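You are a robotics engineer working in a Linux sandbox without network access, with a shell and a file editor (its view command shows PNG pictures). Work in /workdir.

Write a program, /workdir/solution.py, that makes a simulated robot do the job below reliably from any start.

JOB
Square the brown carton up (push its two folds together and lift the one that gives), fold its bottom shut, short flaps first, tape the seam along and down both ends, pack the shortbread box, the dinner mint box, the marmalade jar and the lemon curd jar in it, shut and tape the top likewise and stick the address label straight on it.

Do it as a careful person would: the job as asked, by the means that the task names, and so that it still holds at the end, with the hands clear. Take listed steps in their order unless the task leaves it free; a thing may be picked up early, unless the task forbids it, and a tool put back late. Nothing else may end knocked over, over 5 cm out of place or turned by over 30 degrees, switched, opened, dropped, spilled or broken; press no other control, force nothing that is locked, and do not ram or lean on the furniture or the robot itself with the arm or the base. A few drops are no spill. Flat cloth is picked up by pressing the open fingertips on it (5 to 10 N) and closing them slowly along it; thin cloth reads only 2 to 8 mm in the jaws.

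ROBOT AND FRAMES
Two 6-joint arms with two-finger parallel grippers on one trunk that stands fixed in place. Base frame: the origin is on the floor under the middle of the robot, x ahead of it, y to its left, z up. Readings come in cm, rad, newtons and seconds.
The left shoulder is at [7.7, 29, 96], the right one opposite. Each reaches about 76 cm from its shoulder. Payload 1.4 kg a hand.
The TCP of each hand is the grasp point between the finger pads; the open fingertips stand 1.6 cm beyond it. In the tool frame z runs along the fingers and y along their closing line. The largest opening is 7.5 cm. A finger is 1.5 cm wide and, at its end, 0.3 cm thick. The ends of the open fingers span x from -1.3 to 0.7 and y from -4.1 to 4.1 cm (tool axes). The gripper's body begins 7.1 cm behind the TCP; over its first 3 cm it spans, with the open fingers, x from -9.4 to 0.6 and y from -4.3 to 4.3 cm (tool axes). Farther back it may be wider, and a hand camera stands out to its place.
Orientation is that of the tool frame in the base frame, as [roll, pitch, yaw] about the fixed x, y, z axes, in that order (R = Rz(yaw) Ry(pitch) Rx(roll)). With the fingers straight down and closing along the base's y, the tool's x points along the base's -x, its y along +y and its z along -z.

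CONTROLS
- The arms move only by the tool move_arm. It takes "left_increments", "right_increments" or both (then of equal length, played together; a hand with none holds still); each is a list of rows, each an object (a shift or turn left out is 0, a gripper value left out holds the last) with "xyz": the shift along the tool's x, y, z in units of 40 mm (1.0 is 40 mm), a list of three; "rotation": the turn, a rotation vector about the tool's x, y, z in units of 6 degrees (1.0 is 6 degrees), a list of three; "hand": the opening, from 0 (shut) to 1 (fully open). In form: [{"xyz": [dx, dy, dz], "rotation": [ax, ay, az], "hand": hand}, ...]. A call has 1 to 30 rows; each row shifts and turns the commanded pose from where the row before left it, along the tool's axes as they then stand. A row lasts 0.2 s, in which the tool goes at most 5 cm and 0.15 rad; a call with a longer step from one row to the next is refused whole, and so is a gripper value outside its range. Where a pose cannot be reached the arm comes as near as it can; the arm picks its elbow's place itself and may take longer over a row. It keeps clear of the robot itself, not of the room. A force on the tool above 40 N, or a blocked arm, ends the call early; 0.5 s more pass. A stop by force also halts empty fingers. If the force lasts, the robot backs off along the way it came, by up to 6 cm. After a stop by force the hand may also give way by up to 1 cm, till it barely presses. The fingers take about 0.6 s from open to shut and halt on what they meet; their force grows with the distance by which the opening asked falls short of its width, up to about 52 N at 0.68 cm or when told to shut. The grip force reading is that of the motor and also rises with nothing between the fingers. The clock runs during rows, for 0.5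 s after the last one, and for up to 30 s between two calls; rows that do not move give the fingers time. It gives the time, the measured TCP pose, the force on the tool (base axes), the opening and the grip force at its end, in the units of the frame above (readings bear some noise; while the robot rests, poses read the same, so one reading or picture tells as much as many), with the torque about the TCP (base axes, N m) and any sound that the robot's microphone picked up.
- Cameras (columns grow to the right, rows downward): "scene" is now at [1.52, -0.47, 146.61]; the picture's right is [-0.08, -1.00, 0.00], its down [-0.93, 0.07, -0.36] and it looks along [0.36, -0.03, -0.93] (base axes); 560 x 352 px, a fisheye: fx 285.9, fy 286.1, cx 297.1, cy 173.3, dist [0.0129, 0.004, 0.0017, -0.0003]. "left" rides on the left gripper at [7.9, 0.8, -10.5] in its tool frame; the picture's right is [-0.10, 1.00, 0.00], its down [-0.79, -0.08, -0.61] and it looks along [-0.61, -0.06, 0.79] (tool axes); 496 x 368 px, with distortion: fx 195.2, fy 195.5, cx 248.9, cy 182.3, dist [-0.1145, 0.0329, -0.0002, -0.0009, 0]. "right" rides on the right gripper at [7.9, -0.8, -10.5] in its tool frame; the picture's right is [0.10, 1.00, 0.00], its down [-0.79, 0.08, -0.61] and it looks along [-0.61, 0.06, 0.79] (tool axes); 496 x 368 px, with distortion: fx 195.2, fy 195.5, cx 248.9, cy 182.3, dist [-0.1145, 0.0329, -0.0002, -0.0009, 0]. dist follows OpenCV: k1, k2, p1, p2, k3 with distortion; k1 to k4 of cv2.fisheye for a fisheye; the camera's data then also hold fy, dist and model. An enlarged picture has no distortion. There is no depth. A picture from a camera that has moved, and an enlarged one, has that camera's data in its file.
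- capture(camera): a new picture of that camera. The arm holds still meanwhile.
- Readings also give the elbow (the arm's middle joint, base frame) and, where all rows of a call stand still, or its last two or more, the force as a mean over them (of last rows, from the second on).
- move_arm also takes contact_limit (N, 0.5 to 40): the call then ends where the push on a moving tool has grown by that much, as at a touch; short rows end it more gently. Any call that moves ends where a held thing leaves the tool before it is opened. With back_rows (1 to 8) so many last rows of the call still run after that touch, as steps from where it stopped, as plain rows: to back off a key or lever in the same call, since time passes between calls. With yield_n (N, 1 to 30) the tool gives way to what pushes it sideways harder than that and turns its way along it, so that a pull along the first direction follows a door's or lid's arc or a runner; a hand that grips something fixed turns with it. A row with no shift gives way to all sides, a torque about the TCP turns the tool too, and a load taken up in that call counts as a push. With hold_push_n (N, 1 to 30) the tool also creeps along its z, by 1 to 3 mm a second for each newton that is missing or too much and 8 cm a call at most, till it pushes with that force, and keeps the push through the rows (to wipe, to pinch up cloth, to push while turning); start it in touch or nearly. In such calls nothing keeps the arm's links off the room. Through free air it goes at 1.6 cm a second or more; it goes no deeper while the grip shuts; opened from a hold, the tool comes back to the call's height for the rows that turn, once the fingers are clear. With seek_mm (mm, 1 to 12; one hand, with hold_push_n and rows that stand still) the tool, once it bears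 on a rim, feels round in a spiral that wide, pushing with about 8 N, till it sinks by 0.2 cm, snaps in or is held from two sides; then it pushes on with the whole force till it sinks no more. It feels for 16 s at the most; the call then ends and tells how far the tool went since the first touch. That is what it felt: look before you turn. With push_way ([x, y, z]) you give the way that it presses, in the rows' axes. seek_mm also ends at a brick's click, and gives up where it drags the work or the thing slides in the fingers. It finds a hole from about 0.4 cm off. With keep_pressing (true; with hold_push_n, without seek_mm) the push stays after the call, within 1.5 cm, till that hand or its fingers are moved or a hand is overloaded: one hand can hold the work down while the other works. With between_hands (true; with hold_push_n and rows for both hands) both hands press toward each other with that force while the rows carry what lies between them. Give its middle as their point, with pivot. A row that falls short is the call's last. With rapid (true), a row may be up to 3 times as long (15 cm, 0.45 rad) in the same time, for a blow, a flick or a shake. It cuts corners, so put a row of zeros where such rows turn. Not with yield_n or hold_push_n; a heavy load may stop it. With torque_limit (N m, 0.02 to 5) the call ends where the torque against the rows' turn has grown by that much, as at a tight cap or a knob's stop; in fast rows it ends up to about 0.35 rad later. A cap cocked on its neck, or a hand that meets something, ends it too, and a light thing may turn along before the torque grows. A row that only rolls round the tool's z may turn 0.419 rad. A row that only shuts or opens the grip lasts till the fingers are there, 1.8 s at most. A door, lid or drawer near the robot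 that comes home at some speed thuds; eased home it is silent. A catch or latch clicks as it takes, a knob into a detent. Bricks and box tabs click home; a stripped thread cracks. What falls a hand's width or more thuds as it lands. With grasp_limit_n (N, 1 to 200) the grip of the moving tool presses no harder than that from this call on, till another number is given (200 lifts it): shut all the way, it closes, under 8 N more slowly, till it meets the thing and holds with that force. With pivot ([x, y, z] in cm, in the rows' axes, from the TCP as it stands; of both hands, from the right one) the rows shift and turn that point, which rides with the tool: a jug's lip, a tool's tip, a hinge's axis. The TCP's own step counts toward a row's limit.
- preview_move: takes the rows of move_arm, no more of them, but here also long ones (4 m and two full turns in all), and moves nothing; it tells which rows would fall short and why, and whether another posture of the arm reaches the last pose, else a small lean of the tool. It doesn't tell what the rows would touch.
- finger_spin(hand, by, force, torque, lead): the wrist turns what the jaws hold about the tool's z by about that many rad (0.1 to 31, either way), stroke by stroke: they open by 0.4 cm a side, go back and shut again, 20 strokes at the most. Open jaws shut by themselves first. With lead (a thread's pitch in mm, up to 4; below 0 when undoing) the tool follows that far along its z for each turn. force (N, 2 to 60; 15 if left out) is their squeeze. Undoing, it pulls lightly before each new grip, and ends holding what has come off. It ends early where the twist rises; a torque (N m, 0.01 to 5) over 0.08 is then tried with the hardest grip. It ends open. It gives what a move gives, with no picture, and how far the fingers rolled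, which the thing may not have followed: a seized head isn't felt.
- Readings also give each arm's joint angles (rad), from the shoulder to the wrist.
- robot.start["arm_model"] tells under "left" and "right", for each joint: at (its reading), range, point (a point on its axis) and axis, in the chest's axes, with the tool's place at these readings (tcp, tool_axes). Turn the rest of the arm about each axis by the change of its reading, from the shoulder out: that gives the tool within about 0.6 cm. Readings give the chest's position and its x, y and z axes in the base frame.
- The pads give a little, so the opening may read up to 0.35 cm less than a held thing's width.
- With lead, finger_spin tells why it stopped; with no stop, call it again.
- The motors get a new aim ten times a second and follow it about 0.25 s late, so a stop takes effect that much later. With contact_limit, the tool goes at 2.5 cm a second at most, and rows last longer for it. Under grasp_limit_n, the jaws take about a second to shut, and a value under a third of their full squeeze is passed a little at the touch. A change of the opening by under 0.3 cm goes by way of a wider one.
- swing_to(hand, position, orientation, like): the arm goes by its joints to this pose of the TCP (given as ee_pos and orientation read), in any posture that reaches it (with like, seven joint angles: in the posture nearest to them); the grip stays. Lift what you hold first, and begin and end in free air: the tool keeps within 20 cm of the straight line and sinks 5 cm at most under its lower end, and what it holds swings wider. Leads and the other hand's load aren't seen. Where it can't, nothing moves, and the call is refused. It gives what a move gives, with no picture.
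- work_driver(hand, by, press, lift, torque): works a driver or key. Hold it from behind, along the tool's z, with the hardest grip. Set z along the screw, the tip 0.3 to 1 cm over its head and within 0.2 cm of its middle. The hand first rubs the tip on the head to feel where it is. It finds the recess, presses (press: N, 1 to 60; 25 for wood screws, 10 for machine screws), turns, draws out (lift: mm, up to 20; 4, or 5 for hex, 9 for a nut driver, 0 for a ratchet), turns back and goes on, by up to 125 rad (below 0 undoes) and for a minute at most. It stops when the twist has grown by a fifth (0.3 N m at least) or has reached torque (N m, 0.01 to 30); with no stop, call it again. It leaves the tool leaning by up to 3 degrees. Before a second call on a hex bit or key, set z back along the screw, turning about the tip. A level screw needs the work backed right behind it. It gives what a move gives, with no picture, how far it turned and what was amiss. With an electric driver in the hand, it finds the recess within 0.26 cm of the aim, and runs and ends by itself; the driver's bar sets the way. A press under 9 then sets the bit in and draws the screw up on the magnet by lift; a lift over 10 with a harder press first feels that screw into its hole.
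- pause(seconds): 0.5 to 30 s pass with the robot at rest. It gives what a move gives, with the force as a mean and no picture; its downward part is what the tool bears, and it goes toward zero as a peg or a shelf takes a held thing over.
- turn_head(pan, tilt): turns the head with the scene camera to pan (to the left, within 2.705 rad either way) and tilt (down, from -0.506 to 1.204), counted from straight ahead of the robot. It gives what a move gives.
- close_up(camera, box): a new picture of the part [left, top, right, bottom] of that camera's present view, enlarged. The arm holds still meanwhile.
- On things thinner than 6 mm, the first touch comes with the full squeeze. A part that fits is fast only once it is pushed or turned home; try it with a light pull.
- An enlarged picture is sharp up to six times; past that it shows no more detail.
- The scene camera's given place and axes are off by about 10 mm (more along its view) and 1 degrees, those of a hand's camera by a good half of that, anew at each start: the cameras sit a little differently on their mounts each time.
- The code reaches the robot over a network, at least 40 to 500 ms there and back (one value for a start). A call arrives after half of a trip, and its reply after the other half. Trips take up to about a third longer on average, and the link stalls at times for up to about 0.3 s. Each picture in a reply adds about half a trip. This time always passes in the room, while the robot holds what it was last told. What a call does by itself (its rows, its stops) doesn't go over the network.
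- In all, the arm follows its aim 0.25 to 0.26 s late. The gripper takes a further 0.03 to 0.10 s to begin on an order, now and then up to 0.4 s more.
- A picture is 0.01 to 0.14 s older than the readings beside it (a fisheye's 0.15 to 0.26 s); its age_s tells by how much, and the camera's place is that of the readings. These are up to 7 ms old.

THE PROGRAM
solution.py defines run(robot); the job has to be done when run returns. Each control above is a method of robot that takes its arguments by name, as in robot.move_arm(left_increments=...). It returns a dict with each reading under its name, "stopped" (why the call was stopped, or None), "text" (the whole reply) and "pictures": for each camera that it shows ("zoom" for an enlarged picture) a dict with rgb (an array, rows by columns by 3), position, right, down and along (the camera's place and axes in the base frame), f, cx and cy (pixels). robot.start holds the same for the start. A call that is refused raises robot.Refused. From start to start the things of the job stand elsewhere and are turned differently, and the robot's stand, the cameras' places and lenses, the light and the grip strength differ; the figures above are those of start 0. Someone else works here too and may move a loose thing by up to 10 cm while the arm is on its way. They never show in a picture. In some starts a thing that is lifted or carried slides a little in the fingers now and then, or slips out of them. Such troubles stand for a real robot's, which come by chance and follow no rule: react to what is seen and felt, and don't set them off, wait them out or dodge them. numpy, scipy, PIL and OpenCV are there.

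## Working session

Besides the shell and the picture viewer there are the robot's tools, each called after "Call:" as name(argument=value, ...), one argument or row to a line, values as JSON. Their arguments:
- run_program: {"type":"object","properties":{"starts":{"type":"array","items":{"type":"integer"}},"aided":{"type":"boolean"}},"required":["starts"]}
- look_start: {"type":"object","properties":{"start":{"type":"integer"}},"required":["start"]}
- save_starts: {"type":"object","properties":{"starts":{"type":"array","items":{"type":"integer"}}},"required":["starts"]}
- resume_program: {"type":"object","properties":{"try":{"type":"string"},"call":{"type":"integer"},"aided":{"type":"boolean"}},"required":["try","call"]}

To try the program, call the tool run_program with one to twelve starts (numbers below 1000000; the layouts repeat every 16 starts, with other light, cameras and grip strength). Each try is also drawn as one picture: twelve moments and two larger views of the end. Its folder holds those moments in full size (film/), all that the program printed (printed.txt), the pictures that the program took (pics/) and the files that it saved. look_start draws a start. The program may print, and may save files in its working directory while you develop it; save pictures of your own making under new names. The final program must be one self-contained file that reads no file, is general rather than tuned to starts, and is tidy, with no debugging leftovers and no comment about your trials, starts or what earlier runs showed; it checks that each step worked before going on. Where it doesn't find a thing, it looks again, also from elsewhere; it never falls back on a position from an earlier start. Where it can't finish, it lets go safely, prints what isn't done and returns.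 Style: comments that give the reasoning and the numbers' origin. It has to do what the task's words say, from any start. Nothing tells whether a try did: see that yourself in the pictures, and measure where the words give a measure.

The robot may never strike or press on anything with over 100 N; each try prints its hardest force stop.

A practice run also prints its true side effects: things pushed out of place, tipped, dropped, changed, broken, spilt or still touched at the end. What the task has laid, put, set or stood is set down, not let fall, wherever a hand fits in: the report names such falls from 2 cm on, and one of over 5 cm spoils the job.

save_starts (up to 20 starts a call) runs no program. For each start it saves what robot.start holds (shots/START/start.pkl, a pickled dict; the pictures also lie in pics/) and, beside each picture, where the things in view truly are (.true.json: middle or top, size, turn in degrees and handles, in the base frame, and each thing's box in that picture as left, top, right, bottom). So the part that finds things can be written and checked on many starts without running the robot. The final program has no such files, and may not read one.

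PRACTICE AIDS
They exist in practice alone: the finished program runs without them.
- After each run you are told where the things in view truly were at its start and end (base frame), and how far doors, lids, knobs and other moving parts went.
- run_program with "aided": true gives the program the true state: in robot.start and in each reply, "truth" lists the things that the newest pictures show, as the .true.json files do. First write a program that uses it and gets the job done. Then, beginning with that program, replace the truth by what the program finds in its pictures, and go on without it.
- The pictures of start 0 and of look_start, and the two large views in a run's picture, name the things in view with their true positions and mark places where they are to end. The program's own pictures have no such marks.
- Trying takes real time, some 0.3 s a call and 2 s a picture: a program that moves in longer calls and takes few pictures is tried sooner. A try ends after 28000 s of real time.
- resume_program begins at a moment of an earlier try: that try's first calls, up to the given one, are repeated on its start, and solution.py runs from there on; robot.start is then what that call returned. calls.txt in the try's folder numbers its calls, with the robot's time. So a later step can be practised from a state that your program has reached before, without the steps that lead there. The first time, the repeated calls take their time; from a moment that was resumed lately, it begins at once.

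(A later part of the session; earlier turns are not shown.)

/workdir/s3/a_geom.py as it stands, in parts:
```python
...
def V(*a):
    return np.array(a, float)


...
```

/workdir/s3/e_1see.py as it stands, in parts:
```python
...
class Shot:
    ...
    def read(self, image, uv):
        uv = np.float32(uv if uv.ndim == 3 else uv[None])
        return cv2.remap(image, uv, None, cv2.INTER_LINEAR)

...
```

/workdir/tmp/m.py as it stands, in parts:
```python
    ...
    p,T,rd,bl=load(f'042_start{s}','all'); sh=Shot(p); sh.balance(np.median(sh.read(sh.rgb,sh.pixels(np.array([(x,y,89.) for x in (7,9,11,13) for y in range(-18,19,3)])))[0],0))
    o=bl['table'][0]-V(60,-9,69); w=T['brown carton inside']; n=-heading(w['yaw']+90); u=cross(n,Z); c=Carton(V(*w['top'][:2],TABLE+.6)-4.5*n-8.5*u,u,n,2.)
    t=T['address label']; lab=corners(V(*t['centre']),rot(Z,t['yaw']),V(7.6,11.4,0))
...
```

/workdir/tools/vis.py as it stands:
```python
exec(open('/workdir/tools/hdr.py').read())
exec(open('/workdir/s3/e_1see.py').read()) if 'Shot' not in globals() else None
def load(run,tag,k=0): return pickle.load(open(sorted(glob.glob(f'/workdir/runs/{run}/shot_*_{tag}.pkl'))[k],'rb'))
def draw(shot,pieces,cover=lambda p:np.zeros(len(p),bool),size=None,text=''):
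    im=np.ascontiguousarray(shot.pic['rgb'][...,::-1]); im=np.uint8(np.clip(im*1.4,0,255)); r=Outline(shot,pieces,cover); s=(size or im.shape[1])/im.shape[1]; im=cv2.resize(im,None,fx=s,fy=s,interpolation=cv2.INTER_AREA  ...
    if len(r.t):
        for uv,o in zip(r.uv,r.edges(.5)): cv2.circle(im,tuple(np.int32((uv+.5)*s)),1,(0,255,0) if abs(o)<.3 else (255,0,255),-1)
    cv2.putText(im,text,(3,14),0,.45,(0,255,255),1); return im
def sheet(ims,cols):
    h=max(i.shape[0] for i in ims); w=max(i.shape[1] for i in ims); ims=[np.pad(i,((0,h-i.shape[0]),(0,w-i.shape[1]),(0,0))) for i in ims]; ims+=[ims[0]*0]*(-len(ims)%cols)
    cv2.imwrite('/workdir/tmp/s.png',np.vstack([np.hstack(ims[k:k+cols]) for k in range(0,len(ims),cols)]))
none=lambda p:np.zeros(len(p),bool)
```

```bash
cd /workdir && cat s3/e_truth.py s3/d_things.py s3/a_geom.py s3/dev.py
```

```text
class Eye:
    def __init__(s,b): s.b=b; s.room=b.room; s.goods={}
    def snap(s,tag,P=None,size=50,camera='scene'):
        r=s.b.robot
        if P is None: pic=r.capture(camera=camera)['pictures'][camera]
        else:
            c=s.scene; u,v=dproject(c,np.asarray(P,float)); w=size/2/norm(P-c['position'])*c['f']; H,W=c['rgb'].shape[:2]
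            pic=r.close_up(camera='scene',box=[int(max(0,u-w)),int(max(0,v-w)),int(min(W,u+w)),int(min(H,v+w))])['pictures']['zoom']
        if not DRY: pickle.dump((pic,r.now,{k:v for k,v in s.b.last.items() if k not in('pictures','truth')},s.room.blocks),open(f'shot_{r.calls:03d}_{tag}.pkl','wb'))
        return pic
    def table(s):
        s.b.last=s.b.robot.turn_head(pan=-.15,tilt=1.1); s.scene=s.snap('all'); t=s.b.robot.truth
        d=t.get('microwave timer dial',t.get('microwave power dial')); o=V(d['centre'][0]-58,d['centre'][1]-46.6,0); r=s.room; s.front=30+o[0]; s.side=-60+o[1]
        r.put('table',o+V(60,-9,69),I3,(60,102,10)); r.put('wall',o+V(50,-66,100),I3,(110,10,100)); r.put('wall 2',o+V(75,62,100),I3,(34,36,60)); r.put('wall 3',o+V(84,0,95),I3,(8,100,60)); s.o=o
    def flat_carton(s):
        w=s.b.robot.truth['brown carton inside']; n=-heading(w['yaw']+90); u=cross(n,Z)
        return Carton(V(*w['top'][:2],TABLE+.6)-4.5*n-8.5*u,u,n,2.)
    def things(s):
        T=s.b.robot.truth
        for n,size in GOODS.items():
            t=T[n]; s.room.put(n,V(*t['centre']),rot(Z,t['yaw']),size)
        t=T['address label']; R=rot(Z,t['yaw']+90); s.room.put('feeder',V(*t['centre'][:2],77.7)+R@V(1.4,0,0),R,(14.2,12,7.6))
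        if 'red tape gun' not in T: T['red tape gun']={'centre':s.o+V(51.4,-41.6,76.9),'yaw':10}
    def held_gun(s,G,R0):
        s.snap('gun',G+R0@V(-10,3,0),48)
        t=s.b.robot.now.get('red tape gun')
        if DRY: return G,R0
        if t is None or 'handles' not in t: note('   (gun unseen)'); return G,R0
        c=V(*t['centre']); hd=V(*t['handles'][0])-c
        def f(v):
            R=rmat(v)@R0; e=heading(t['yaw']); hz=np.abs(R[2])@V(30.7,12.5,5.8)
            return np.r_[(R@V(-9.34,-1.7,0)-hd)/.05,(np.degrees(np.arccos(np.clip(R[2,2],-1,1)))-t['tilt'])/.3,cross(e,R[:,0])[2]/(.005*np.hypot(*R[:2,0])+1e-3),(hz-np.diff(t['foot_top_z']))/.1,v*.1]
        R=rmat(least_squares(f,np.zeros(3)).x)@R0
        return c-R@GUN_MIDDLE,R
    def gun(s,guess=None):
        if guess is not None:
            s.snap('gunlying',guess[0]+guess[1]@GUN_MIDDLE,48)
            if DRY or 'red tape gun' not in s.b.robot.now: note('   (gun unseen)'); return guess
        t=s.b.robot.truth['red tape gun']; R=rot(Z,t['yaw']); return V(*t['centre'])-R@GUN_MIDDLE,R
    def carton(s,g):
        s.snap('carton',g.mid,52)
        if DRY: return g
        T=s.b.robot.now; nm={'left':'brown carton left wall','right':'brown carton right wall','A':'brown carton','B':'brown carton back wall'}
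        P={k:V(*T[n]['centre']) for k,n in nm.items() if n in T}
        a=T.get(nm['left'],T.get(nm['right'],{})).get('now',180-T.get(nm['B'],{}).get('now',90))
        def make(v): return g.turned(rot(Z,v[2]),g.mid+V(v[0],v[1],v[3])).but(angle=a if not g.taped else 90.)
        def f(v):
            c=make(v); W=[c.wall(k)[0]+c.out(k)*.17 for k in PANELS]
            return np.concatenate([min((w-p for w in (W[:2] if k in SIDE else W[2:])),key=norm) for k,p in P.items()]+[v*.003])
        r=least_squares(f,np.zeros(4)); c=make(r.x); end='top' if g.taped else 'bottom'
        for k in PANELS:
            h=c.flap(k,0)[0]; cand=[t for n,t in T.items() if end+' flap' in n and norm(V(*t['pivot'])-h)<3]
            if cand: c.flaps[k]=cand[0]['now']
        note('  see',c.mid,round(azimuth(c.u),1),round(a),'off',r.x,'res',round(np.abs(r.fun).max(),2),len(P),[round(x) for x in c.flaps.values()]); return c

    def thing(s,name,hand):
        s.snap('thing',camera=hand); t=s.b.robot.now.get(name); was=s.room.blocks[name]
        if DRY or t is None: return ZERO
        s.room.put(name,V(*t['centre']),rot(Z,t['yaw']),GOODS[name]); return (V(*t['centre'])-was[0])*(1,1,0)

    def label_offset(s,mid,way):
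        s.snap('labelhand',camera='right'); return way*.5-Z*.8
    def label(s,tag):
        c=s.room.blocks['box floor'][0]; s.snap('label'+tag,c+Z*11,36); note(tag,s.b.robot.now.get('address label'))


# ---------------------------------------------------------------- the things

TABLE = 74.0
LENGTH, WIDTH, HEIGHT = 24.0, 17.0, 10.0  # the carton, between its creases
FLAP, CARD = 8.5, 0.35
PANELS = ('left', 'right', 'far', 'near')
SHUT = dict.fromkeys(PANELS, 90.0)
LYING, ON_FLAPS, ON_BOTTOM = TABLE + 8.8, TABLE + 13.6, TABLE + 5.3  # height of its middle


class Carton:
    """The carton as a tube with a middle, a long axis u (toward its left end) and an axis n toward
    the flaps being worked on. `angle` is that of its corners (0 flat, 90 square). `flaps` are the
    angles of the four flaps at n (0 in line with their walls, 90 shut); `taped` says whether
    those at the other end are shut."""

    def __init__(self, mid, u, n, angle=90.0, flaps=None, taped=False):
        self.mid, self.u, self.n, self.angle, self.taped = mid, u, n, angle, taped
        self.flaps = flaps or dict.fromkeys(PANELS, 0.0)
        self.w = cross(u, n)
        self.across = self.w * sin(angle) - u * cos(angle)  # along the end walls
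        self.axes = np.column_stack([u, -self.w, n])

    def but(self, **changes):
        now = {k: getattr(self, k) for k in ('mid', 'u', 'n', 'angle', 'taped')}
        flaps = {k: changes.pop(k, a) for k, a in self.flaps.items()}
        return Carton(**{**now, 'flaps': flaps, **changes})

    def turned(self, R, mid):
        return self.but(mid=mid, u=R @ self.u, n=R @ self.n)

    def at(self, u=0.0, w=0.0, z=0.0):
        """A point counted from the middle of the rim."""
        return self.mid + self.u * u + self.w * w + self.n * (HEIGHT / 2 + z)

    def wall(self, k):
        """Middle, outward normal and length of a wall."""
        s = 1 if k in ('left', 'far') else -1
        if k in SIDE:
            return self.mid + s * self.u * LENGTH / 2, s * cross(self.n, self.across), WIDTH
        return self.mid + s * self.across * WIDTH / 2, s * self.w, LENGTH

    def out(self, k):
        return self.wall(k)[1]

    def flap(self, k, a):
        """Hinge, direction and outward normal of a flap at angle a. The long flaps hinge 0.4 cm
        higher, so that they lie on the short ones."""
        mid, out, _ = self.wall(k)
        hinge = mid + self.n * (HEIGHT / 2 + (0 if k in SIDE else 0.4))
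        return hinge, self.n * cos(a) - out * sin(a), out * cos(a) + self.n * sin(a)

    def blocks(self):
        """Walls and flaps as thin blocks."""
        found = {}
        for k in PANELS:
            mid, out, length = self.wall(k)
            side, under = cross(self.n, out), 0 if self.taped else FLAP
            found['box wall ' + k] = (mid + out * CARD / 2 - self.n * under / 2, np.column_stack([self.n, side, -out]),
                                      V(HEIGHT + under + 0.3, length + CARD, CARD))
            hinge, along, normal = self.flap(k, self.flaps[k])
            found['box flap ' + k] = (hinge + along * FLAP / 2 + normal * CARD / 2,
                                      np.column_stack([along, side, -normal]),
                                      V(FLAP, length - (0.6 if k in SIDE else 0), CARD))
        if self.taped:
            found['box floor'] = (self.mid - self.n * HEIGHT / 2, self.axes, V(LENGTH, WIDTH, 0.6))
        return found

    def corners(self):
        return np.vstack([corners(*block) for block in self.blocks().values()])

    def edges(self):
        """Points along the edges of its outline, as spheres without size."""
        local = (self.corners() - self.mid) @ self.axes
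        steps = np.linspace(local.min(0), local.max(0), 7)
        rim = [steps[ijk, (0, 1, 2)] for ijk in np.ndindex(7, 7, 7) if sum(k in (0, 6) for k in ijk) > 1]
        return carried(np.c_[rim, np.zeros(len(rim))], self.mid, self.axes)


def corners(mid, axes, size):
    return mid + (np.array([(i, j, k) for i in (-1, 1) for j in (-1, 1) for k in (-1, 1)]) * size / 2) @ axes.T


GOODS = {'shortbread box': V(11, 5, 3.6), 'dinner mint box': V(9, 4.5, 3),
         'marmalade jar': V(5.2, 5.2, 6), 'lemon curd jar': V(5.2, 5.2, 6)}

# The label overhangs its feeder by 2.4 cm; the fingertips take 1.4 cm of that.
LABEL, LABEL_Z, LABEL_PINCH = V(11.4, 7.6), TABLE + 7.5, 4.3

GOODS_WEIGHT = 1.5
# Their places in the carton (along u, along w), in packing order: the jars side by side at the right end.
SLOTS = {'marmalade jar': (-8, 3.5), 'lemon curd jar': (-7.7, -3.5), 'shortbread box': (2, 3.4), 'dinner mint box': (1.1, -3.4)}

# The tape gun's frame has its origin in the roller, x from the handle toward the roller, y toward
# the side of the tape roll, and z up as it lies on its side. Spheres are (x, y, z, radius).
GUN_Z, ROLLER_R, GUN_WEIGHT, GUN_MASS_AT = TABLE + 2.9, 1.25, 4.4, V(-9.6, 4.5, 0)
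GUN_MIDDLE, GUN_GRIP = V(-14.1, 5, 0), V(-21, 3.3, -0.5)
GUN = np.array([(0, 0, z, ROLLER_R) for z in (-1.5, 0, 1.5)] + [(-1.7, 2.2, z, 0.5) for z in (-2, 0, 2)]
               + [(-10.6 + 3.2 * cos(a), 5.7 + 3.2 * sin(a), 0, 2.7) for a in range(0, 360, 45)]
               + [(x, 3.3, 0, 1.4) for x in (-18, -21, -24, -26.5, -28.2)]
               + [(x, 0, -2.5, 0.4) for x in (-4, -8, -12, -16)])


def gun_blocks(roller, R):
    return {'gun body': (roller + R @ V(-7.5, 5, 0), R, V(17.5, 12.5, 5.8)),
            'gun handle': (roller + R @ V(-23, 3.3, 0), R, V(13, 3, 3))}


def carried(balls, origin, R):
    return np.c_[origin + balls[:, :3] @ R.T, balls[:, 3]]

def outline(mid, axes, size):
    """One of the goods as three spheres in a row."""
    return carried(np.array([(k * (size[0] - size[1]) / 2, 0, 0, size[1] / 2) for k in (-1, 0, 1)]), mid, axes)

import math
from itertools import product

import cv2
import numpy as np
from scipy.optimize import least_squares

# ---------------------------------------------------------------- geometry
# Lengths are in cm and forces in N. Angles are in degrees, except for joints.

X, Y, Z = np.eye(3)
I3 = np.eye(3)
ZERO = np.zeros(3)
norm = np.linalg.norm


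def V(*a):
    return np.array(a, float)


def unit(v):
    return v / norm(v)


def cross(a, b):
    return V(a[1] * b[2] - a[2] * b[1], a[2] * b[0] - a[0] * b[2], a[0] * b[1] - a[1] * b[0])


def sin(a):
    return math.sin(math.radians(a))


def cos(a):
    return math.cos(math.radians(a))


def wrap(a, period=360):
    return (a + period / 2) % period - period / 2


def heading(a):
    """The level direction at azimuth a."""
    return V(cos(a), sin(a), 0)


def azimuth(v):
    return math.degrees(math.atan2(v[1], v[0]))


def rmat(v):
    """Rotation vector (rad) to matrix."""
    return cv2.Rodrigues(np.array(v, float))[0]


def rvec(R):
    """Matrix to rotation vector (rad), exact for small turns too."""
    v = V(R[2, 1] - R[1, 2], R[0, 2] - R[2, 0], R[1, 0] - R[0, 1]) / 2
    s, c = norm(v), (np.trace(R) - 1) / 2
    if c < -0.99:
        return cv2.Rodrigues(R)[0].ravel()
    return v * (math.atan2(s, c) / s if s > 1e-9 else 1.0)


def rot(axis, a):
    return rmat(unit(axis) * math.radians(a))


def frame(z, x):
    """The axes with the given z, and x as near the given one as can be."""
    z = unit(z)
    x = unit(x - z * (x @ z))
    return np.column_stack([x, cross(z, x), z])


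DOWN = frame(-Z, -X)


class Failed(Exception):
    """A step could not be done."""



def expect(ok, otherwise):
    if not ok:
        raise Failed(otherwise)


# ---------------------------------------------------------------- dev only
import pickle, builtins, glob, time, os, json
np.set_printoptions(precision=1,suppress=True,linewidth=220,legacy='1.25')
_LOG=None; DRY=bool(os.environ.get('DRY'))
def note(*a):
    global _LOG
    if _LOG is None: _LOG=open('log.txt','w')
    builtins.print(*[round(x,2) if isinstance(x,float) else x for x in a],file=_LOG,flush=True)
class Count:
    def __init__(s,r): s._r=r; s.calls=0; s.start=r.start; s.Refused=r.Refused; s.truth={t['name']:t for t in r.start.get('truth',[])}; s.now=dict(s.truth); s.shots=[]
    def __getattr__(s,k):
        if k.startswith('_'): raise AttributeError(k)
        f=getattr(s._r,k)
        def g(**a):
            s.calls+=1; r=f(**a)
            if 'truth' in r: s.now={t['name']:t for t in r['truth']}; s.truth.update(s.now)
            if r.get('stopped'): note('STOP',s.calls,r['stopped'][:110])
            if r.get('heard'): note('  heard',s.calls,r['heard'])
            for l in r.get('text','').split('\n'):
                if 'short by' in l or 'out of reach' in l: note('  !!',s.calls,l[:250])
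            return r
        return g
def _dump(o): return {k:(('obj',type(x).__name__,_dump(x)) if type(x).__module__==__name__ and not isinstance(x,Count) and k!='b' else _plain(x)) for k,x in o.__dict__.items() if k not in('robot','b','room','eye')}
def _plain(x): return x
def _load(o,d):
    for k,x in d.items():
        if isinstance(x,tuple) and len(x)==3 and isinstance(x[0],str) and x[0]=='obj': v=globals()[x[1]].__new__(globals()[x[1]]); _load(v,x[2]); x=v
        o.__dict__[k]=x
def save(j,name):
    r=j.b.robot; pickle.dump((r.calls,r.truth,r.now,_dump(j),_dump(j.b),_dump(j.eye),j.room.blocks),open(f'ck_{name}.pkl','wb')); note('== ckpt',name,'call',r.calls,'t',j.b.last['time'])
def restore(robot,run,name):
    n,tr,now,dj,db,de,bl=pickle.load(open(glob.glob(f'/workdir/runs/{run}*/ck_{name}.pkl')[0],'rb'))
    r=Count(robot); r.calls=n; r.truth=tr; r.now=now
    if os.environ.get('DRY'): robot.st=dict(db['last'])
    r.start=db['last']; j=Job(r); _load(j,dj); _load(j.b,db); _load(j.eye,de); j.room.blocks=bl; return j
def state(b):
    t=b.robot.now; g=lambda k:t.get('brown carton '+k,{}).get('now',np.nan); c=t.get('brown carton',{})
    return f"| C{c.get('centre')} y{c.get('yaw')} t{c.get('tilt')} wall {g('left wall'):.0f} bot "+' '.join(f"{g(k+' bottom flap'):.0f}" for k in('left','right','front','back'))+' top '+' '.join(f"{g(k+' top flap'):.0f}" for k in('left','right','front','back'))
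def whois(b,h,q,gap,**k):
    s=spheres(h,q,gap,b.load[h]); best=[]
    for n in b.room.blocks:
        if n.startswith(tuple(k.get('ignore',()))): continue
        r=Room(); r.blocks={n:b.room.blocks[n]}; d=r.gauge(k.get('touch',()))(s); best.append((round(d.min(),1),n,int(d.argmin())))
    o=OTHER[h]; t=spheres(o,k.get('other',b.joints(o)),b.gap(o),b.load[o]); d=norm(s[:,None,:3]-t[:,:3],axis=2)-t[:,3]-s[:,3:]
    best.append((round(d.min(),1),'arm',int(np.unravel_index(d.argmin(),d.shape)[0])))
    return sorted(best,key=lambda x:x[0])[:2]
def dproject(c,P):
    d=np.atleast_2d(P)-c['position']; x,y,z=d@c['right'],d@c['down'],d@c['along']; k=c.get('dist')
    r=np.hypot(x,y)+1e-12; t=np.arctan2(r,z); s=t*(1+k[0]*t**2+k[1]*t**4+k[2]*t**6+k[3]*t**8)/r
    return np.column_stack([c['cx']+c['f']*x*s,c['cy']+c['fy']*y*s])[0]
if DRY:
    def expect(ok,why):
        if not ok: note('  (dry)',why)
    def pressing(h,q,*a,**k): return q
```

```bash
cd /workdir && cat s3/c_motion.py s3/f_job.py
```

```text
# ---------------------------------------------------------------- moving

class Stopped(Failed):
    """A move ended early."""


class Arms:
    """Both arms: what they read, what they were last told, and how to move them."""

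    def __init__(self, robot):
        self.robot = robot
        self.last = robot.start
        self.room = Room()
        self.bias = dict.fromkeys(SIDE, ZERO)  # where the fingertips truly are, less where they read
        self.told = {h: self.joints(h) for h in SIDE}
        self.load = {h: None for h in SIDE}  # spheres of what a hand carries, in tool axes

    def pose(self, hand):
        r, p, y = self.last[hand + '_orientation']
        return self.last[hand + '_ee_pos'] + self.bias[hand], rmat(y * Z) @ rmat(p * Y) @ rmat(r * X)

    def correct(self, hand, by):
        """Take note that the hand truly is further on than was thought."""
        p, R = tool_pose(hand, self.told[hand])
        self.bias[hand] = self.bias[hand] + by
        self.told[hand] = solve(hand, p + by, R)[0]

    def point(self, hand, at=TIP):
        p, R = self.pose(hand)
        return p + R @ at

    def joints(self, hand):
        return solve(hand, *self.pose(hand))[0]

    def gap(self, hand):
        return self.last[hand + '_finger_gap']

    def gauge(self, hand, touch=(), ignore=(), other=None):
        """Clearance from the room and from the other arm (as it stands, or at the joints given)."""
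        o = OTHER[hand]
        q = self.joints(o) if other is None else other
        return self.room.gauge(touch, ignore, spheres(o, q, self.gap(o), self.load[o]))

    def move(self, ways, gaps=None, speed=15.0, rest=0, **options):
        """Play joint way points, {hand: [q, ...]}, with the hands in step, at a speed in cm/s.
        `gaps` gives finger openings in cm, {way point: opening}, each set as the hands leave for
        that way point (or after the last). `rest` rows at the end let things settle."""
        poses = {h: [tool_pose(h, self.told[h])] for h in ways}
        here = {h: self.told[h] for h in ways}
        first_row = [0]
        step, turn = min(4.6, speed / 5), min(0.14, max(0.04, speed / 110))
        for k in range(max(len(w) for w in ways.values())):
            there = {h: w[min(k, len(w) - 1)] for h, w in ways.items()}
            n = 1
            while True:
                leg = {h: [tool_pose(h, here[h] + (there[h] - here[h]) * i / n) for i in range(n + 1)] for h in ways}
                worst = max(max(norm(b[0] - a[0]) / step, norm(rvec(a[1].T @ b[1])) / turn)
                            for v in leg.values() for a, b in zip(v, v[1:]))
                if worst <= 1:
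                    break
                n = max(n + 1, int(n * worst))
            for h in ways:
                poses[h] += leg[h][1:]
            here = there
            first_row.append(first_row[-1] + n)
        rows = {}
        for h, v in poses.items():
            v = v + v[-1:] * rest
            rows[h] = [{'xyz': (R.T @ (p2 - p) / 4).tolist(), 'rotation': (np.degrees(rvec(R.T @ R2)) / 6).tolist()}
                       for (p, R), (p2, R2) in zip(v, v[1:])]
            for k, gap in (gaps or {}).items():
                rows[h][first_row[k]]['hand'] = min(1.0, (gap[h] if isinstance(gap, dict) else gap) / 7.5)
        for i in range(0, len(rows[h]), 30):
            self.last = self.robot.move_arm(**{h + '_increments': r[i:i + 30] for h, r in rows.items()}, **options)
            if self.last['stopped'] or 'short by' in self.last['text'] or 'out of reach' in self.last['text']:
                # After a stop the robot aims both arms at where they stand.
                for h in SIDE if self.last['stopped'] else ways:
                    self.told[h] = self.joints(h)
                raise Stopped(self.last['stopped'] or 'a pose is out of reach')
        self.told.update(here)

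    def grip(self, hand, gap, **options):
        self.move({hand: [self.told[hand]]}, {0: gap}, rest=2, **options)

    def shift(self, shifts, **options):
        """Move hands straight on, {hand: vector}, from where they stand, which lets off any push."""
        self.move({h: line(h, self.joints(h), by) for h, by in shifts.items()}, **options)

    def feel(self, starts, way, far, step=0.4):
        """From postures {hand: q}, step each hand along a direction till it lags: it has met something.
        The force reading is too coarse for a light touch, but the joints give, and that shows."""
        self.move({h: [offset(h, q, -way * step), q] for h, q in starts.items()}, speed=8)
        origin = {h: self.point(h) @ way for h in starts}
        for k in range(1, int(far / step) + 1):
            self.move({h: [offset(h, starts[h], way * step * k)] for h in origin}, speed=5)
            note('   feel', k, [round(step * k - self.point(h) @ way + o, 2) for h, o in origin.items()])
            origin = {h: o for h, o in origin.items() if step * k - (self.point(h) @ way - o) < 0.5}
            if not origin:
                return
        expect(False, 'nothing was felt where it should be')

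    def travel(self, goals, gap=None, touch=(), ignore=(), speed=23.0):
        """Go to postures, {hand: q}, round whatever is in the way. Fingers that are to narrow do
        so at the start; those that are to widen do so at the end."""
        def path(h, other):
            return find_path(h, self.told[h], goals[h], self.gauge(h, touch, ignore, other), self.gap(h), self.load[h])

        def go(ways):
            if gap is None:
                return self.move(ways, None, speed)
            last = gap if isinstance(gap, dict) else dict.fromkeys(ways, gap)
            first = {h: min(last[h], self.gap(h)) for h in ways}
            self.move(ways, {0: first, max(len(w) for w in ways.values()): last}, speed,
                      rest=1 + 2 * any(last[h] > first[h] + 0.5 for h in ways))

        if len(goals) == 2:
            ways = {h: path(h, goals[OTHER[h]]) for h in goals}
            if self.apart(ways):
                return go(ways)
        # One at a time, first the hand whose goal is further from the other arm.
        for h in sorted(goals, key=lambda h: -self.gauge(h, ignore=tuple(self.room.blocks)[1:])(
                spheres(h, goals[h], self.gap(h))).min()):
            go({h: path(h, None)})

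    def apart(self, ways):
        """Whether the arms stay 3.5 cm apart when both ways are played in step."""
        for k in np.arange(0, max(len(w) for w in ways.values()), 0.1):
            a, b = (spheres(h, w[0] + (w[1] - w[0]) * (k % 1), self.gap(h), self.load[h]) for h in ways
                    for w in [([self.told[h]] + ways[h] + ways[h][-1:] * 99)[int(k):]])
            if (norm(a[:, None, :3] - b[:, :3], axis=2) - a[:, 3:] - b[:, 3]).min() < 3.5:
                return False
        return True


def reach(hand, p, R, at=ZERO):
    """Joints for a pose of a tool point, leaning the tool where a joint would hit its limit."""
    q, short = fit_pose(hand, p + R @ (TIP - at), TIP, R, spare=0.05)
    if short > 0.3:
        raise Failed(f'the {hand} arm cannot reach {np.round(p)}')
    return q


def offset(hand, q, by):
    p, R = tool_pose(hand, q)
    return reach(hand, p + by, R)


def line(hand, q, by):
    """Way points that take the tool straight on from the pose at q."""
    n = int(norm(by) / 3) + 1
    return [offset(hand, q, by * k / n) for k in range(1, n + 1)]


def camera_in(way, tilt):
    """Fingers tilted from straight down toward a level direction, the camera on that side."""
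    return frame(way * sin(tilt) - Z * cos(tilt), way * cos(tilt) + Z * sin(tilt))


def camera_out(way, tilt):
    """The same with the camera on the other side."""
    return camera_in(way, tilt) @ rot(Z, 180)


def pressing(hand, q, force, at=TIP, torque=ZERO):
    """The command that holds the arm at q while it exerts a force."""
    q = np.clip(q + deflection(hand, q, force, at, torque), LOW + 0.03, HIGH - 0.03)
    q[2] = max(q[2], CRANK + 0.12)
    return q



# ---------------------------------------------------------------- the job

WORK_PLACE = V(41, -15)


def work_turn(place):
    """The seam's azimuth at which, by the arms' model, they stay 6 cm apart while they tape."""
    return 127.5 + 0.45 * (place[0] - 40) + (place[1] + 12)


def gun_axes(c, lean):
    """The gun over a carton's seam, its handle `lean` degrees up from the way that the tape goes."""
    handle, side = c.u * cos(lean) + Z * sin(lean), cross(Z, c.u)
    return np.column_stack([-handle, cross(handle, side), side])


def card_gauge(c):
    """Clearance of an arm, but for its fingers, from a carton."""
    room = Room()
    room.blocks = c.blocks()
    return room.gauge(touch=['box'])


class Unplanned(Failed):
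    """No way was found to do a step; nothing has moved."""


class Job:
    def __init__(self, robot):
        self.b = Arms(robot)
        self.room = self.b.room
        self.eye = Eye(self.b)
        self.c = None
        self.packer = 'left'

    def place_carton(self, c):
        self.c = c
        self.room.drop('box')
        self.room.blocks.update(c.blocks())

    def see_carton(self, guess=None):
        self.place_carton(self.eye.carton(guess or self.c))
        return self.c

    def rest(self, hands=SIDE):
        """Hands up and to the sides, out of the head camera's view of the work."""
        goals = {h: reach(h, V(30, 42 * SIDE[h], 102), camera_out(X, 35)) for h in hands}
        goals = {h: q for h, q in goals.items() if norm(q - self.b.told[h]) > 0.2}
        if goals:
            self.b.travel(goals, 0)

    def survey(self):
        self.rest()
        self.eye.table()
        self.place_carton(self.eye.flat_carton())
        self.eye.things()
        self.place_gun(*self.eye.gun())
        t = self.b.robot.truth['address label']; self.label = V(*t['centre']), heading(t['yaw'] + 90)

    # ------------------------------------------------------------ squaring up

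    def fold_pose(self, hand, p, tilt=26):
        """Shut fingers at p, leaning away from the carton as far as the things around allow.
        They are a wedge of 17 degrees a side, so at 26 only their tip meets the card."""
        R = rot(self.c.n, SIDE[hand] * tilt) @ frame(-Z, self.c.n)
        return fit_pose(hand, p, TIP, R, self.room.gauge(ignore=['box', 'table']), room=0.8)[0]

    def folds(self):
        """Where the tips are to meet the folds (mid-wall, or beside that if there is more room),
        and how far the carton is first to be pushed to the left to give the right hand room."""
        c, options = self.c, []
        for aside in (0, 1.2, 2.2, -1.2, -2.2):
            left = c.mid + c.u * (LENGTH / 2 + 0.2) - c.across * WIDTH / 2 + c.n * aside
            left[2] = TABLE + CARD
            ends = {'left': left, 'right': left - c.u * (LENGTH + 0.4) + c.across * WIDTH}
            for push in (0, 1, 2):
                lean = [SIDE[h] * -tool_pose(h, self.fold_pose(h, p + c.u * (push + max(SIDE[h], 0))))[1][:, 2] @ c.u
                        for h, p in ends.items()]
                options.append((min(lean) - 0.005 * abs(aside) - 0.012 * push, push, ends))
        return max(options, key=lambda o: o[0])

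    def meet_folds(self, lower):
        """Set a fingertip against each fold. Returns where the left one is and how much further
        apart they read than the folds are."""
        b, u, flat = self.b, self.c.u, self.c.angle < 10
        _, push, ends = self.folds()
        start = {'left': ends['left'] + u * (push + 1.3), 'right': ends['right'] - u * 1.3}
        ends = {h: p + u * push for h, p in ends.items()}
        beside = {h: self.fold_pose(h, p) for h, p in start.items()}
        note('beside', _, push, [tool_pose(h, q)[1][:, 2] * 10 for h, q in beside.items()])
        b.travel({h: offset(h, q, Z * 6) for h, q in beside.items()}, 0)
        if flat:
            # The squeeze's lever is 0.35 cm at best, and is lost unless each tip bears within about
            # 0.3 cm of its crease. So the tips feel for the table, and their height is trimmed from there.
            b.feel({h: offset(h, q, Z * (TABLE + 1.5 - start[h][2])) for h, q in beside.items()}, -Z, 3.2)
            for h in SIDE:
                b.correct(h, Z * (TABLE + 0.2 - b.point(h)[2]))
            ends['right'][2] -= lower
        trim = dict.fromkeys(SIDE, 0.0)
        for short in np.arange(1.3, -1.8, -0.42):
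            aims = {'left': ends['left'] + u * short,
                    'right': ends['right'] - u * (short + push * max(short, 0) / 1.3)}
            b.move({h: [self.fold_pose(h, p + Z * trim[h])] for h, p in aims.items()}, speed=6)
            span = (b.point('left') - b.point('right') - ends['left'] + ends['right']) @ u
            note('  ', round(short, 1), [np.round(10 * (b.point(h) - ends[h])) for h in SIDE])
            if short < 0.5 and span - 2 * short > 1.3:
                break
            if span - 2 * short < 0.6:
                trim = {h: trim[h] + 0.5 * np.clip(p[2] - b.point(h)[2], -0.4, 0.4) for h, p in aims.items()}
        note('squeeze', b.bias, span)
        expect(-2 < span < 1.6, 'the fingers missed the folds')
        return ends['left'] + u * ((b.point('left') - ends['left']) @ u - span / 2), span

    def square_up(self):
        for lower in (0.05, -0.15, 0.2, 0.0, -0.3, 0.1):
            try:
                self.square(lower)
            except Failed as trouble:
                note('square:', trouble)
                self.back_off()
                self.rest()
                self.place_carton(self.eye.flat_carton())
                continue
            if abs(self.c.angle - 90) < 15:
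                return
        raise Failed('the carton would not square up')

    def back_off(self):
        """Draw both hands back along their fingers and up."""
        b = self.b
        b.shift({h: unit(Z - b.pose(h)[1][:, 2]) * 6 for h in SIDE if b.point(h)[2] < TABLE + 24} or {'left': ZERO})

    def square(self, lower):
        """Squeeze the flat carton's two folds between the fingertips and lift the right one along
        its arc. A crease gives back about 45 degrees, so the tube is bent on to 135, where it stops."""
        b, c = self.b, self.c
        u, flat = c.u, c.angle < 10
        fold, span = self.meet_folds(lower)
        # The bottom is slid 12 cm to the right on the way, so that the leaning tube stays over
        # the patch of table that the flat carton covered.
        room = 12 if flat else 0

        def stroke(a, squeeze, left=True):
            base = fold - u * min(room, WIDTH * (1 - cos(a)))
            wall = Z * sin(a) - u * cos(a)
            low = base + Z * np.interp(a, (80, 100), (0.1, 0.6)) + u * span / 2
            high = base - u * (LENGTH + 0.4 + span / 2) + wall * np.interp(a, (25, 75, 100), (17, 15.5, 13))
            way = unit(low - high)
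            # Past upright the right finger also bears down along the wall, to hold the tube still.
            along = -wall * np.interp(a, (90, 115), (0, 2.5)) if squeeze else ZERO
            if not left:
                way = u * sin(a) + Z * cos(a)
            q = {'right': pressing('right', self.fold_pose('right', high), way * squeeze + along)}
            if left:
                q['left'] = pressing('left', self.fold_pose('left', low, max(26, a - 66)), -way * squeeze)
            return q

        def play(keys, left=True, **options):
            poses = [stroke(a, f, left) for a, f in keys]
            b.move({h: [q[h] for q in poses] for h in poses[0]}, **options)
            self.eye.snap('sq', c.mid, 52)
            note(keys[-1], b.point('left') - fold, b.point('right') - fold, state(b))

        if flat:
            play([(2, 28)], speed=10)
            play([(6, 28), (13, 22), (25, 11), (38, 5)], speed=7)
            # Opened by 38 degrees, the folds are 2.2 cm nearer than when flat.
            rise, apart = b.point('right')[2] - TABLE, norm(b.point('left') - b.point('right')) - span
            note('apart', apart)
            if not DRY and not (rise > 6 and 37 < apart < 40.4):
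                play([(20, 6), (3, 4), (3, -3)], speed=7)
                raise Failed('the fold did not give')
        play([(a, 4 if a < 60 else 2.5) for a in (40, 55, 70, 85, 100, 118) if a > c.angle], speed=10)
        b.move({'right': [stroke(118, 3, False)['right']]})
        b.shift({'left': -b.pose('left')[1][:, 2] * 20}, speed=20)
        play([(130, 3), (142, 3)], False, speed=8, rest=15)
        play([(a, 0) for a in (135, 120, 105, 90, 75)], False, speed=10)
        b.shift({'right': -u * 4 + Z * 8})
        middle = c.mid + u * ((fold - c.mid) @ u - room - LENGTH / 2)
        self.see_carton(c.but(mid=V(*middle[:2], LYING), angle=88))

    # ------------------------------------------------------------ carrying between both hands

    def clamp_poses(self, hand, keys, shift):
        """A score and postures that keep two open fingertips on an end wall through a row of carton
        poses. The hand may lean about the line through the tips, but not twist on the wall. A tube
        with no flap folded stays square only as far as that line runs across it."""
        gauge, off_card = self.room.gauge(ignore=['box']), [card_gauge(c) for c in keys]
        first, best = keys[0], (-9, None)
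        loose = not first.taped and first.flaps['left'] < 40
        for kind, tilts in ((camera_out, (58, 65, 72, 80)), (camera_in, (56, 48, 63, 42, 72))):
            for twist in range(-90, 91, 5):
                across = abs(rot(first.u, twist) @ cross(first.u, Z) @ first.w)
                share = 0.25 + 0.75 * across ** 2 if loose else 1 - abs(twist) / 800
                worst, found = 9, []
                for c, card in zip(keys, off_card):
                    turn = c.axes @ first.axes.T @ rot(first.u, twist)
                    tips = c.mid + SIDE[hand] * c.u * (LENGTH / 2 + CARD) + shift
                    options = []
                    for i, tilt in enumerate(tilts):
                        R = turn @ kind(-SIDE[hand] * first.u, tilt)
                        q, slack = solve(hand, tips - R @ TIP, R)
                        spare = min(slack.min(), 0.25)
                        if spare > max(best[0], 0):
                            s = spheres(hand, q, 7.5)
                            spare = min(spare, gauge(s).min() / 10, (card(s).min() - 2) / 10)
                        options.append((spare - 0.005 * i, i, q))
                    spare, _, q = max(options)
                    worst = min(worst, spare, 0.2 * share)
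                    found.append(q)
                    if worst <= best[0]:
                        break
                else:
                    best = (worst, found)
        return best

    def pivot_poses(self, hand, keys, shift):
        """The same for shut fingertips, on which the wall can turn. From one pose to the next the
        hand may change its lean and spin by a step."""
        gauge, ways = self.room.gauge(ignore=['box']), None
        for c in keys:
            ahead, card, onward = cross(c.u, Z), card_gauge(c), {}
            tip = c.mid + SIDE[hand] * c.u * (LENGTH / 2 + CARD) + shift
            for i, j in np.ndindex(5, 10):
                before = [(0.2, 0, [])] if ways is None else [
                    (w[0], w[1] - abs(i - k[0]) - abs(j - k[1]), w[2]) for k, w in ways.items()
                    if abs(i - k[0]) < 2 and abs(j - k[1]) < 2]
                R = rot(c.u, 60 - 15 * j) @ rot(ahead, -SIDE[hand] * (30 + 10 * i)) @ frame(-Z, -ahead)
                q, slack = solve(hand, tip - R @ TIP, R)
                if before and slack.min() > 0:
                    s = spheres(hand, q, 0)
                    spare = min(slack.min(), gauge(s).min() / 10, (card(s).min() - 0.5) / 6)
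                    if spare > 0:
                        onward[i, j] = max(((min(w[0], spare), w[1] - 0.1 * abs(j - 4), w[2] + [q]) for w in before),
                                           key=lambda w: w[:2])
            ways = onward
        return max(ways.values(), key=lambda w: w[:2], default=(-9, 0, None))[::2]

    def way(self, goal, lift):
        """Carton poses from here to the goal, its lowest corner `lift` above the table in between."""
        c = self.c.but(angle=90)
        turn = rvec(goal.axes @ c.axes.T)
        n = max(2, int(max(norm(turn) / 0.27, norm(goal.mid - c.mid) / 5)) + 1)
        keys = [c.turned(rmat(turn * k / n), c.mid + (goal.mid - c.mid) * k / n) for k in range(n + 1)]
        if lift:
            keys = [c] + [k.but(mid=k.mid + Z * (TABLE + lift - k.corners()[:, 2].min())) for k in keys] + keys[-1:]
        return keys

    def plan_carry(self, goals, lift, shift):
        """The way to the first of the goals that the arms manage with room to spare (0.1 rad, 1 cm),
        and for each hand its opening and postures. Two open tips steer the carton; one hand that
        does so is enough, and a taped carton slides between two single tips."""
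        gauge, best = self.room.gauge(ignore=['box', 'table']), (-9, None)
        for goal in goals[:6] + goals[6:70:4]:
            keys = self.way(goal, lift)
            clear = [gauge(k.edges()).min() for k in keys]
            if min(clear) < min(1.0, clear[0] - 0.3):
                continue
            holds = {h: {7.5: self.clamp_poses(h, keys, shift), 0: self.pivot_poses(h, keys, shift)} for h in SIDE}
            for left, right in ((7.5, 7.5), (7.5, 0), (0, 7.5), (0, 0))[:3 + (self.c.taped and not lift)]:
                spare = min(holds['left'][left][0], holds['right'][right][0])
                spare *= 0.8 + (left + right) / 75
                if spare > best[0]:
                    gaps = {'left': left, 'right': right}
                    best = (spare, keys, gaps, {h: holds[h][gaps[h]][1] for h in SIDE})
            if best[0] > 0.12:
                break
        if best[0] < 0.035:
            raise Unplanned('the arms cannot move the carton to any free place')
        note('carry', best[1][-1].mid, round(azimuth(best[1][-1].u)), best[0], list(best[2].values()))
        return best[1:]

    def carry(self, goals, lift):
        """Take the carton between both hands to one of the goals."""
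        b = self.b
        # Pressing makes the leaning fingers ride up by 0.8 cm. The packed carton is taken higher up, for room.
        shift = Z * (1.0 if self.c.mid[2] < TABLE + 6 and not lift else -0.8)
        # The open tube buckles sideways under more than a few newtons.
        squeeze = 10 if self.c.taped else 8.5
        keys, gaps, q = self.plan_carry(goals, lift, shift)
        wide = 2.5 + abs(cos(self.c.angle)) * WIDTH / 2
        b.travel({h: offset(h, q[h][0], SIDE[h] * keys[0].u * wide) for h in SIDE}, gaps)
        pressed = {h: [pressing(h, p, -SIDE[h] * c.u * squeeze) for p, c in zip(q[h], keys)] for h in SIDE}
        b.move({h: pressed[h][:1] for h in SIDE}, speed=7, rest=1)
        note('clamped', [b.point(h) - keys[0].mid for h in SIDE], state(b))
        b.move({h: pressed[h][1:] for h in SIDE}, speed=9)
        c = keys[-1]
        note('carried', [b.point(h) - c.mid for h in SIDE], state(b))
        held = (b.point('left') + b.point('right')) / 2
        if lift:
            b.move({h: [pressing(h, q[h][-1], -SIDE[h] * c.u * squeeze - Z * 3)] for h in SIDE}, speed=6)
        b.move({h: [q[h][-1], offset(h, q[h][-1], SIDE[h] * c.u * 3.5)] for h in SIDE}, speed=7)
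        self.place_carton(c.but(mid=V(*held[:2], c.mid[2])))

    def spots(self, c, ideal, turn):
        """The carton, posed like c but for its azimuth turn(place), on free patches of the table,
        nearest the ideal place first."""
        c = c.turned(rot(Z, -azimuth(c.u)), c.mid)
        hull = cv2.convexHull(np.float32(c.corners()[:, :2] - c.mid[:2]))[:, 0]
        rim = np.vstack([np.linspace(a, b, 8) for a, b in zip(hull, np.roll(hull, 1, 0))])
        body = np.vstack([np.c_[rim * k, np.full(len(rim), z), np.zeros(len(rim))]
                          for k in (1, 0.5) for z in (TABLE + 2, TABLE + 7.5)])
        gauge, found = self.room.gauge(ignore=['box', 'table']), []
        for x in np.arange(28, 56, 2.0):
            for y in np.arange(-30, 6, 2.0):
                R = rot(Z, turn(V(x, y)))
                there = carried(body, V(x, y, 0), R)
                if there[:, 0].min() > self.eye.front - 1 and gauge(there).min() > 2:
                    found.append(c.turned(R, V(x, y, c.mid[2])))
        return sorted(found, key=lambda k: norm((k.mid[:2] - ideal) * (1.5, 1)))

    def bring_carton(self, goals, lift):
        """Carry it to one of goals(); if need be by way of a place straight in front of the robot,
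        where the wrists have most room."""
        try:
            self.carry(goals(), lift)
        except Unplanned:
            self.carry(self.spots(self.c.but(angle=90), V(39, -9), lambda place: 94), 0)
            self.see_carton()
            self.carry(goals(), lift)
        return self.see_carton()

    def quarter_turn(self, height, ideal=V(38, -8)):
        """Turn the carton a quarter about its long axis, its near side going up."""
        c = self.c.but(angle=90).turned(rot(self.c.u, 90), V(0, 0, height))
        self.bring_carton(lambda: self.spots(c, ideal, lambda place: 88), 2.0)

    def stand_up(self):
        self.quarter_turn(ON_FLAPS)
        for _ in range(3):
            if abs(self.c.angle - 90) < 9:
                return
            # Fingertips set across both end walls square them again.
            self.bring_carton(lambda: self.spots(self.c.but(angle=90), V(38, -8), lambda place: 90), 0)
        expect(abs(self.c.angle - 90) < 14, 'the carton does not stay square')

    def work_score(self, c):
        """How much room (cm, up to 3) the right arm and the gun have for taping a carton that stands like c."""
        gauge, score = self.room.gauge(ignore=['box', 'gun', 'table']), 3.0
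        grip = rot(Y, -12) @ rot(Z, 180) @ DOWN
        for u, z, lean in ((-17, -5, 110), (-11, 1.6, 78), (8, 1.6, 72), (14, -4.2, 42), (16, -4.2, 65)):
            roller, R = c.at(u, 0, z), gun_axes(c, lean)
            q, slack = solve('right', roller + R @ GUN_GRIP, R @ grip)
            score = min(score, 12 * slack.min(), gauge(np.vstack([spheres('right', q, 2.5), carried(GUN, roller, R)])).min())
        return score

    def to_work(self):
        """Slide the carton to where both arms have room for the flaps and the tape. They stay 6 cm
        apart there if the seam points as `work_turn` says."""
        for tries in range(4):
            c = self.c.but(angle=90)
            if (tries and -3 < azimuth(c.u) - work_turn(c.mid) < 7 and self.work_score(c) > min(good - 1.5, 0.5)
                    and c.corners()[:, 0].min() > self.eye.front - 3):
                return
            goals = [(self.work_score(k), k) for k in self.spots(c, WORK_PLACE, work_turn)[:60]]
            expect(goals, 'there is no room on the table to work on the carton')
            good = max(g[0] for g in goals)
            note('work', good, len(goals))
            self.bring_carton(lambda: [k for score, k in goals if score > min(good - 0.5, 1.5)], 0)
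            if DRY: return
        expect(False, 'the carton would not turn')

    def turn_over(self):
        c = self.c
        self.place_carton(Carton(c.mid, c.u, -c.n, taped=True))
        self.quarter_turn(LYING)
        self.quarter_turn(ON_BOTTOM, V(35, -2))
```

```bash
cd /workdir && python3 - <<'E'
s=open('tmp/m.py').read()
s=s.replace("o=bl['table'][0]-V(60,-9,69);","d=T.get('microwave timer dial',T.get('microwave power dial')); o=V(d['centre'][0]-58,d['centre'][1]-46.6,0);")
open('tmp/m.py','w').write(s)
E
time python3 tmp/m.py
```

```text
0 [0. 0.] [ 0.53 -0.58 -0.17] [ 0.11 -0.95  0.2 ] [-0.97 -1.58  1.18  0.  ] [-1.46  9.64  0.97  0.1 ] 0.85
1 [-15.    0.1] [ 0.33 -0.26 -0.48] [-0.37 -0.61 -0.03] [-0.53 -1.23  1.35 -1.4 ] [-0.47  9.58  1.26 -0.34] 0.84
2 [-10. -10.] [ 0.75 -0.12 -1.91] [ 0.29 -0.79 -0.16] [-0.15 -0.82  1.42 -1.2 ] [-0.38  9.45  1.65 -0.2 ] 0.76
3 [-5.  -4.9] [-0.1  -0.35  1.31] [-1.03 -0.64 -0.52] [-0.77 -1.39  1.31 -0.77] [-1.11  9.91  1.06  0.14] 0.88
4 [-15.   -4.9] [-0.08  0.05 -1.25] [ 0.44 -0.1   0.36] [-0.16 -0.89  1.48 -1.55] [-0.01  9.8   1.38 -0.48] 0.89
5 [-10. -15.] [-0.36 -0.4  -0.16] [-0.03 -0.43  0.12] [-0.72 -1.34  1.27 -0.75] [-0.73  9.79  1.19  0.14] 0.8
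6 [-5.  0.] [-0.8   0.53 -1.49] [-0.12 -0.06  0.62] [-0.74 -1.41  1.08 -0.  ] [-0.65  9.52  1.22  0.09] 0.79
7 [-10. -10.] [ 1.  -0.2 -2.1] [ 0.6  -1.   -0.61] [-0.6  -0.51  1.32 -0.93] [-0.38  9.63  1.47  0.04] 0.81
real	0m3.611s
user	0m3.584s
sys	0m0.140s
```

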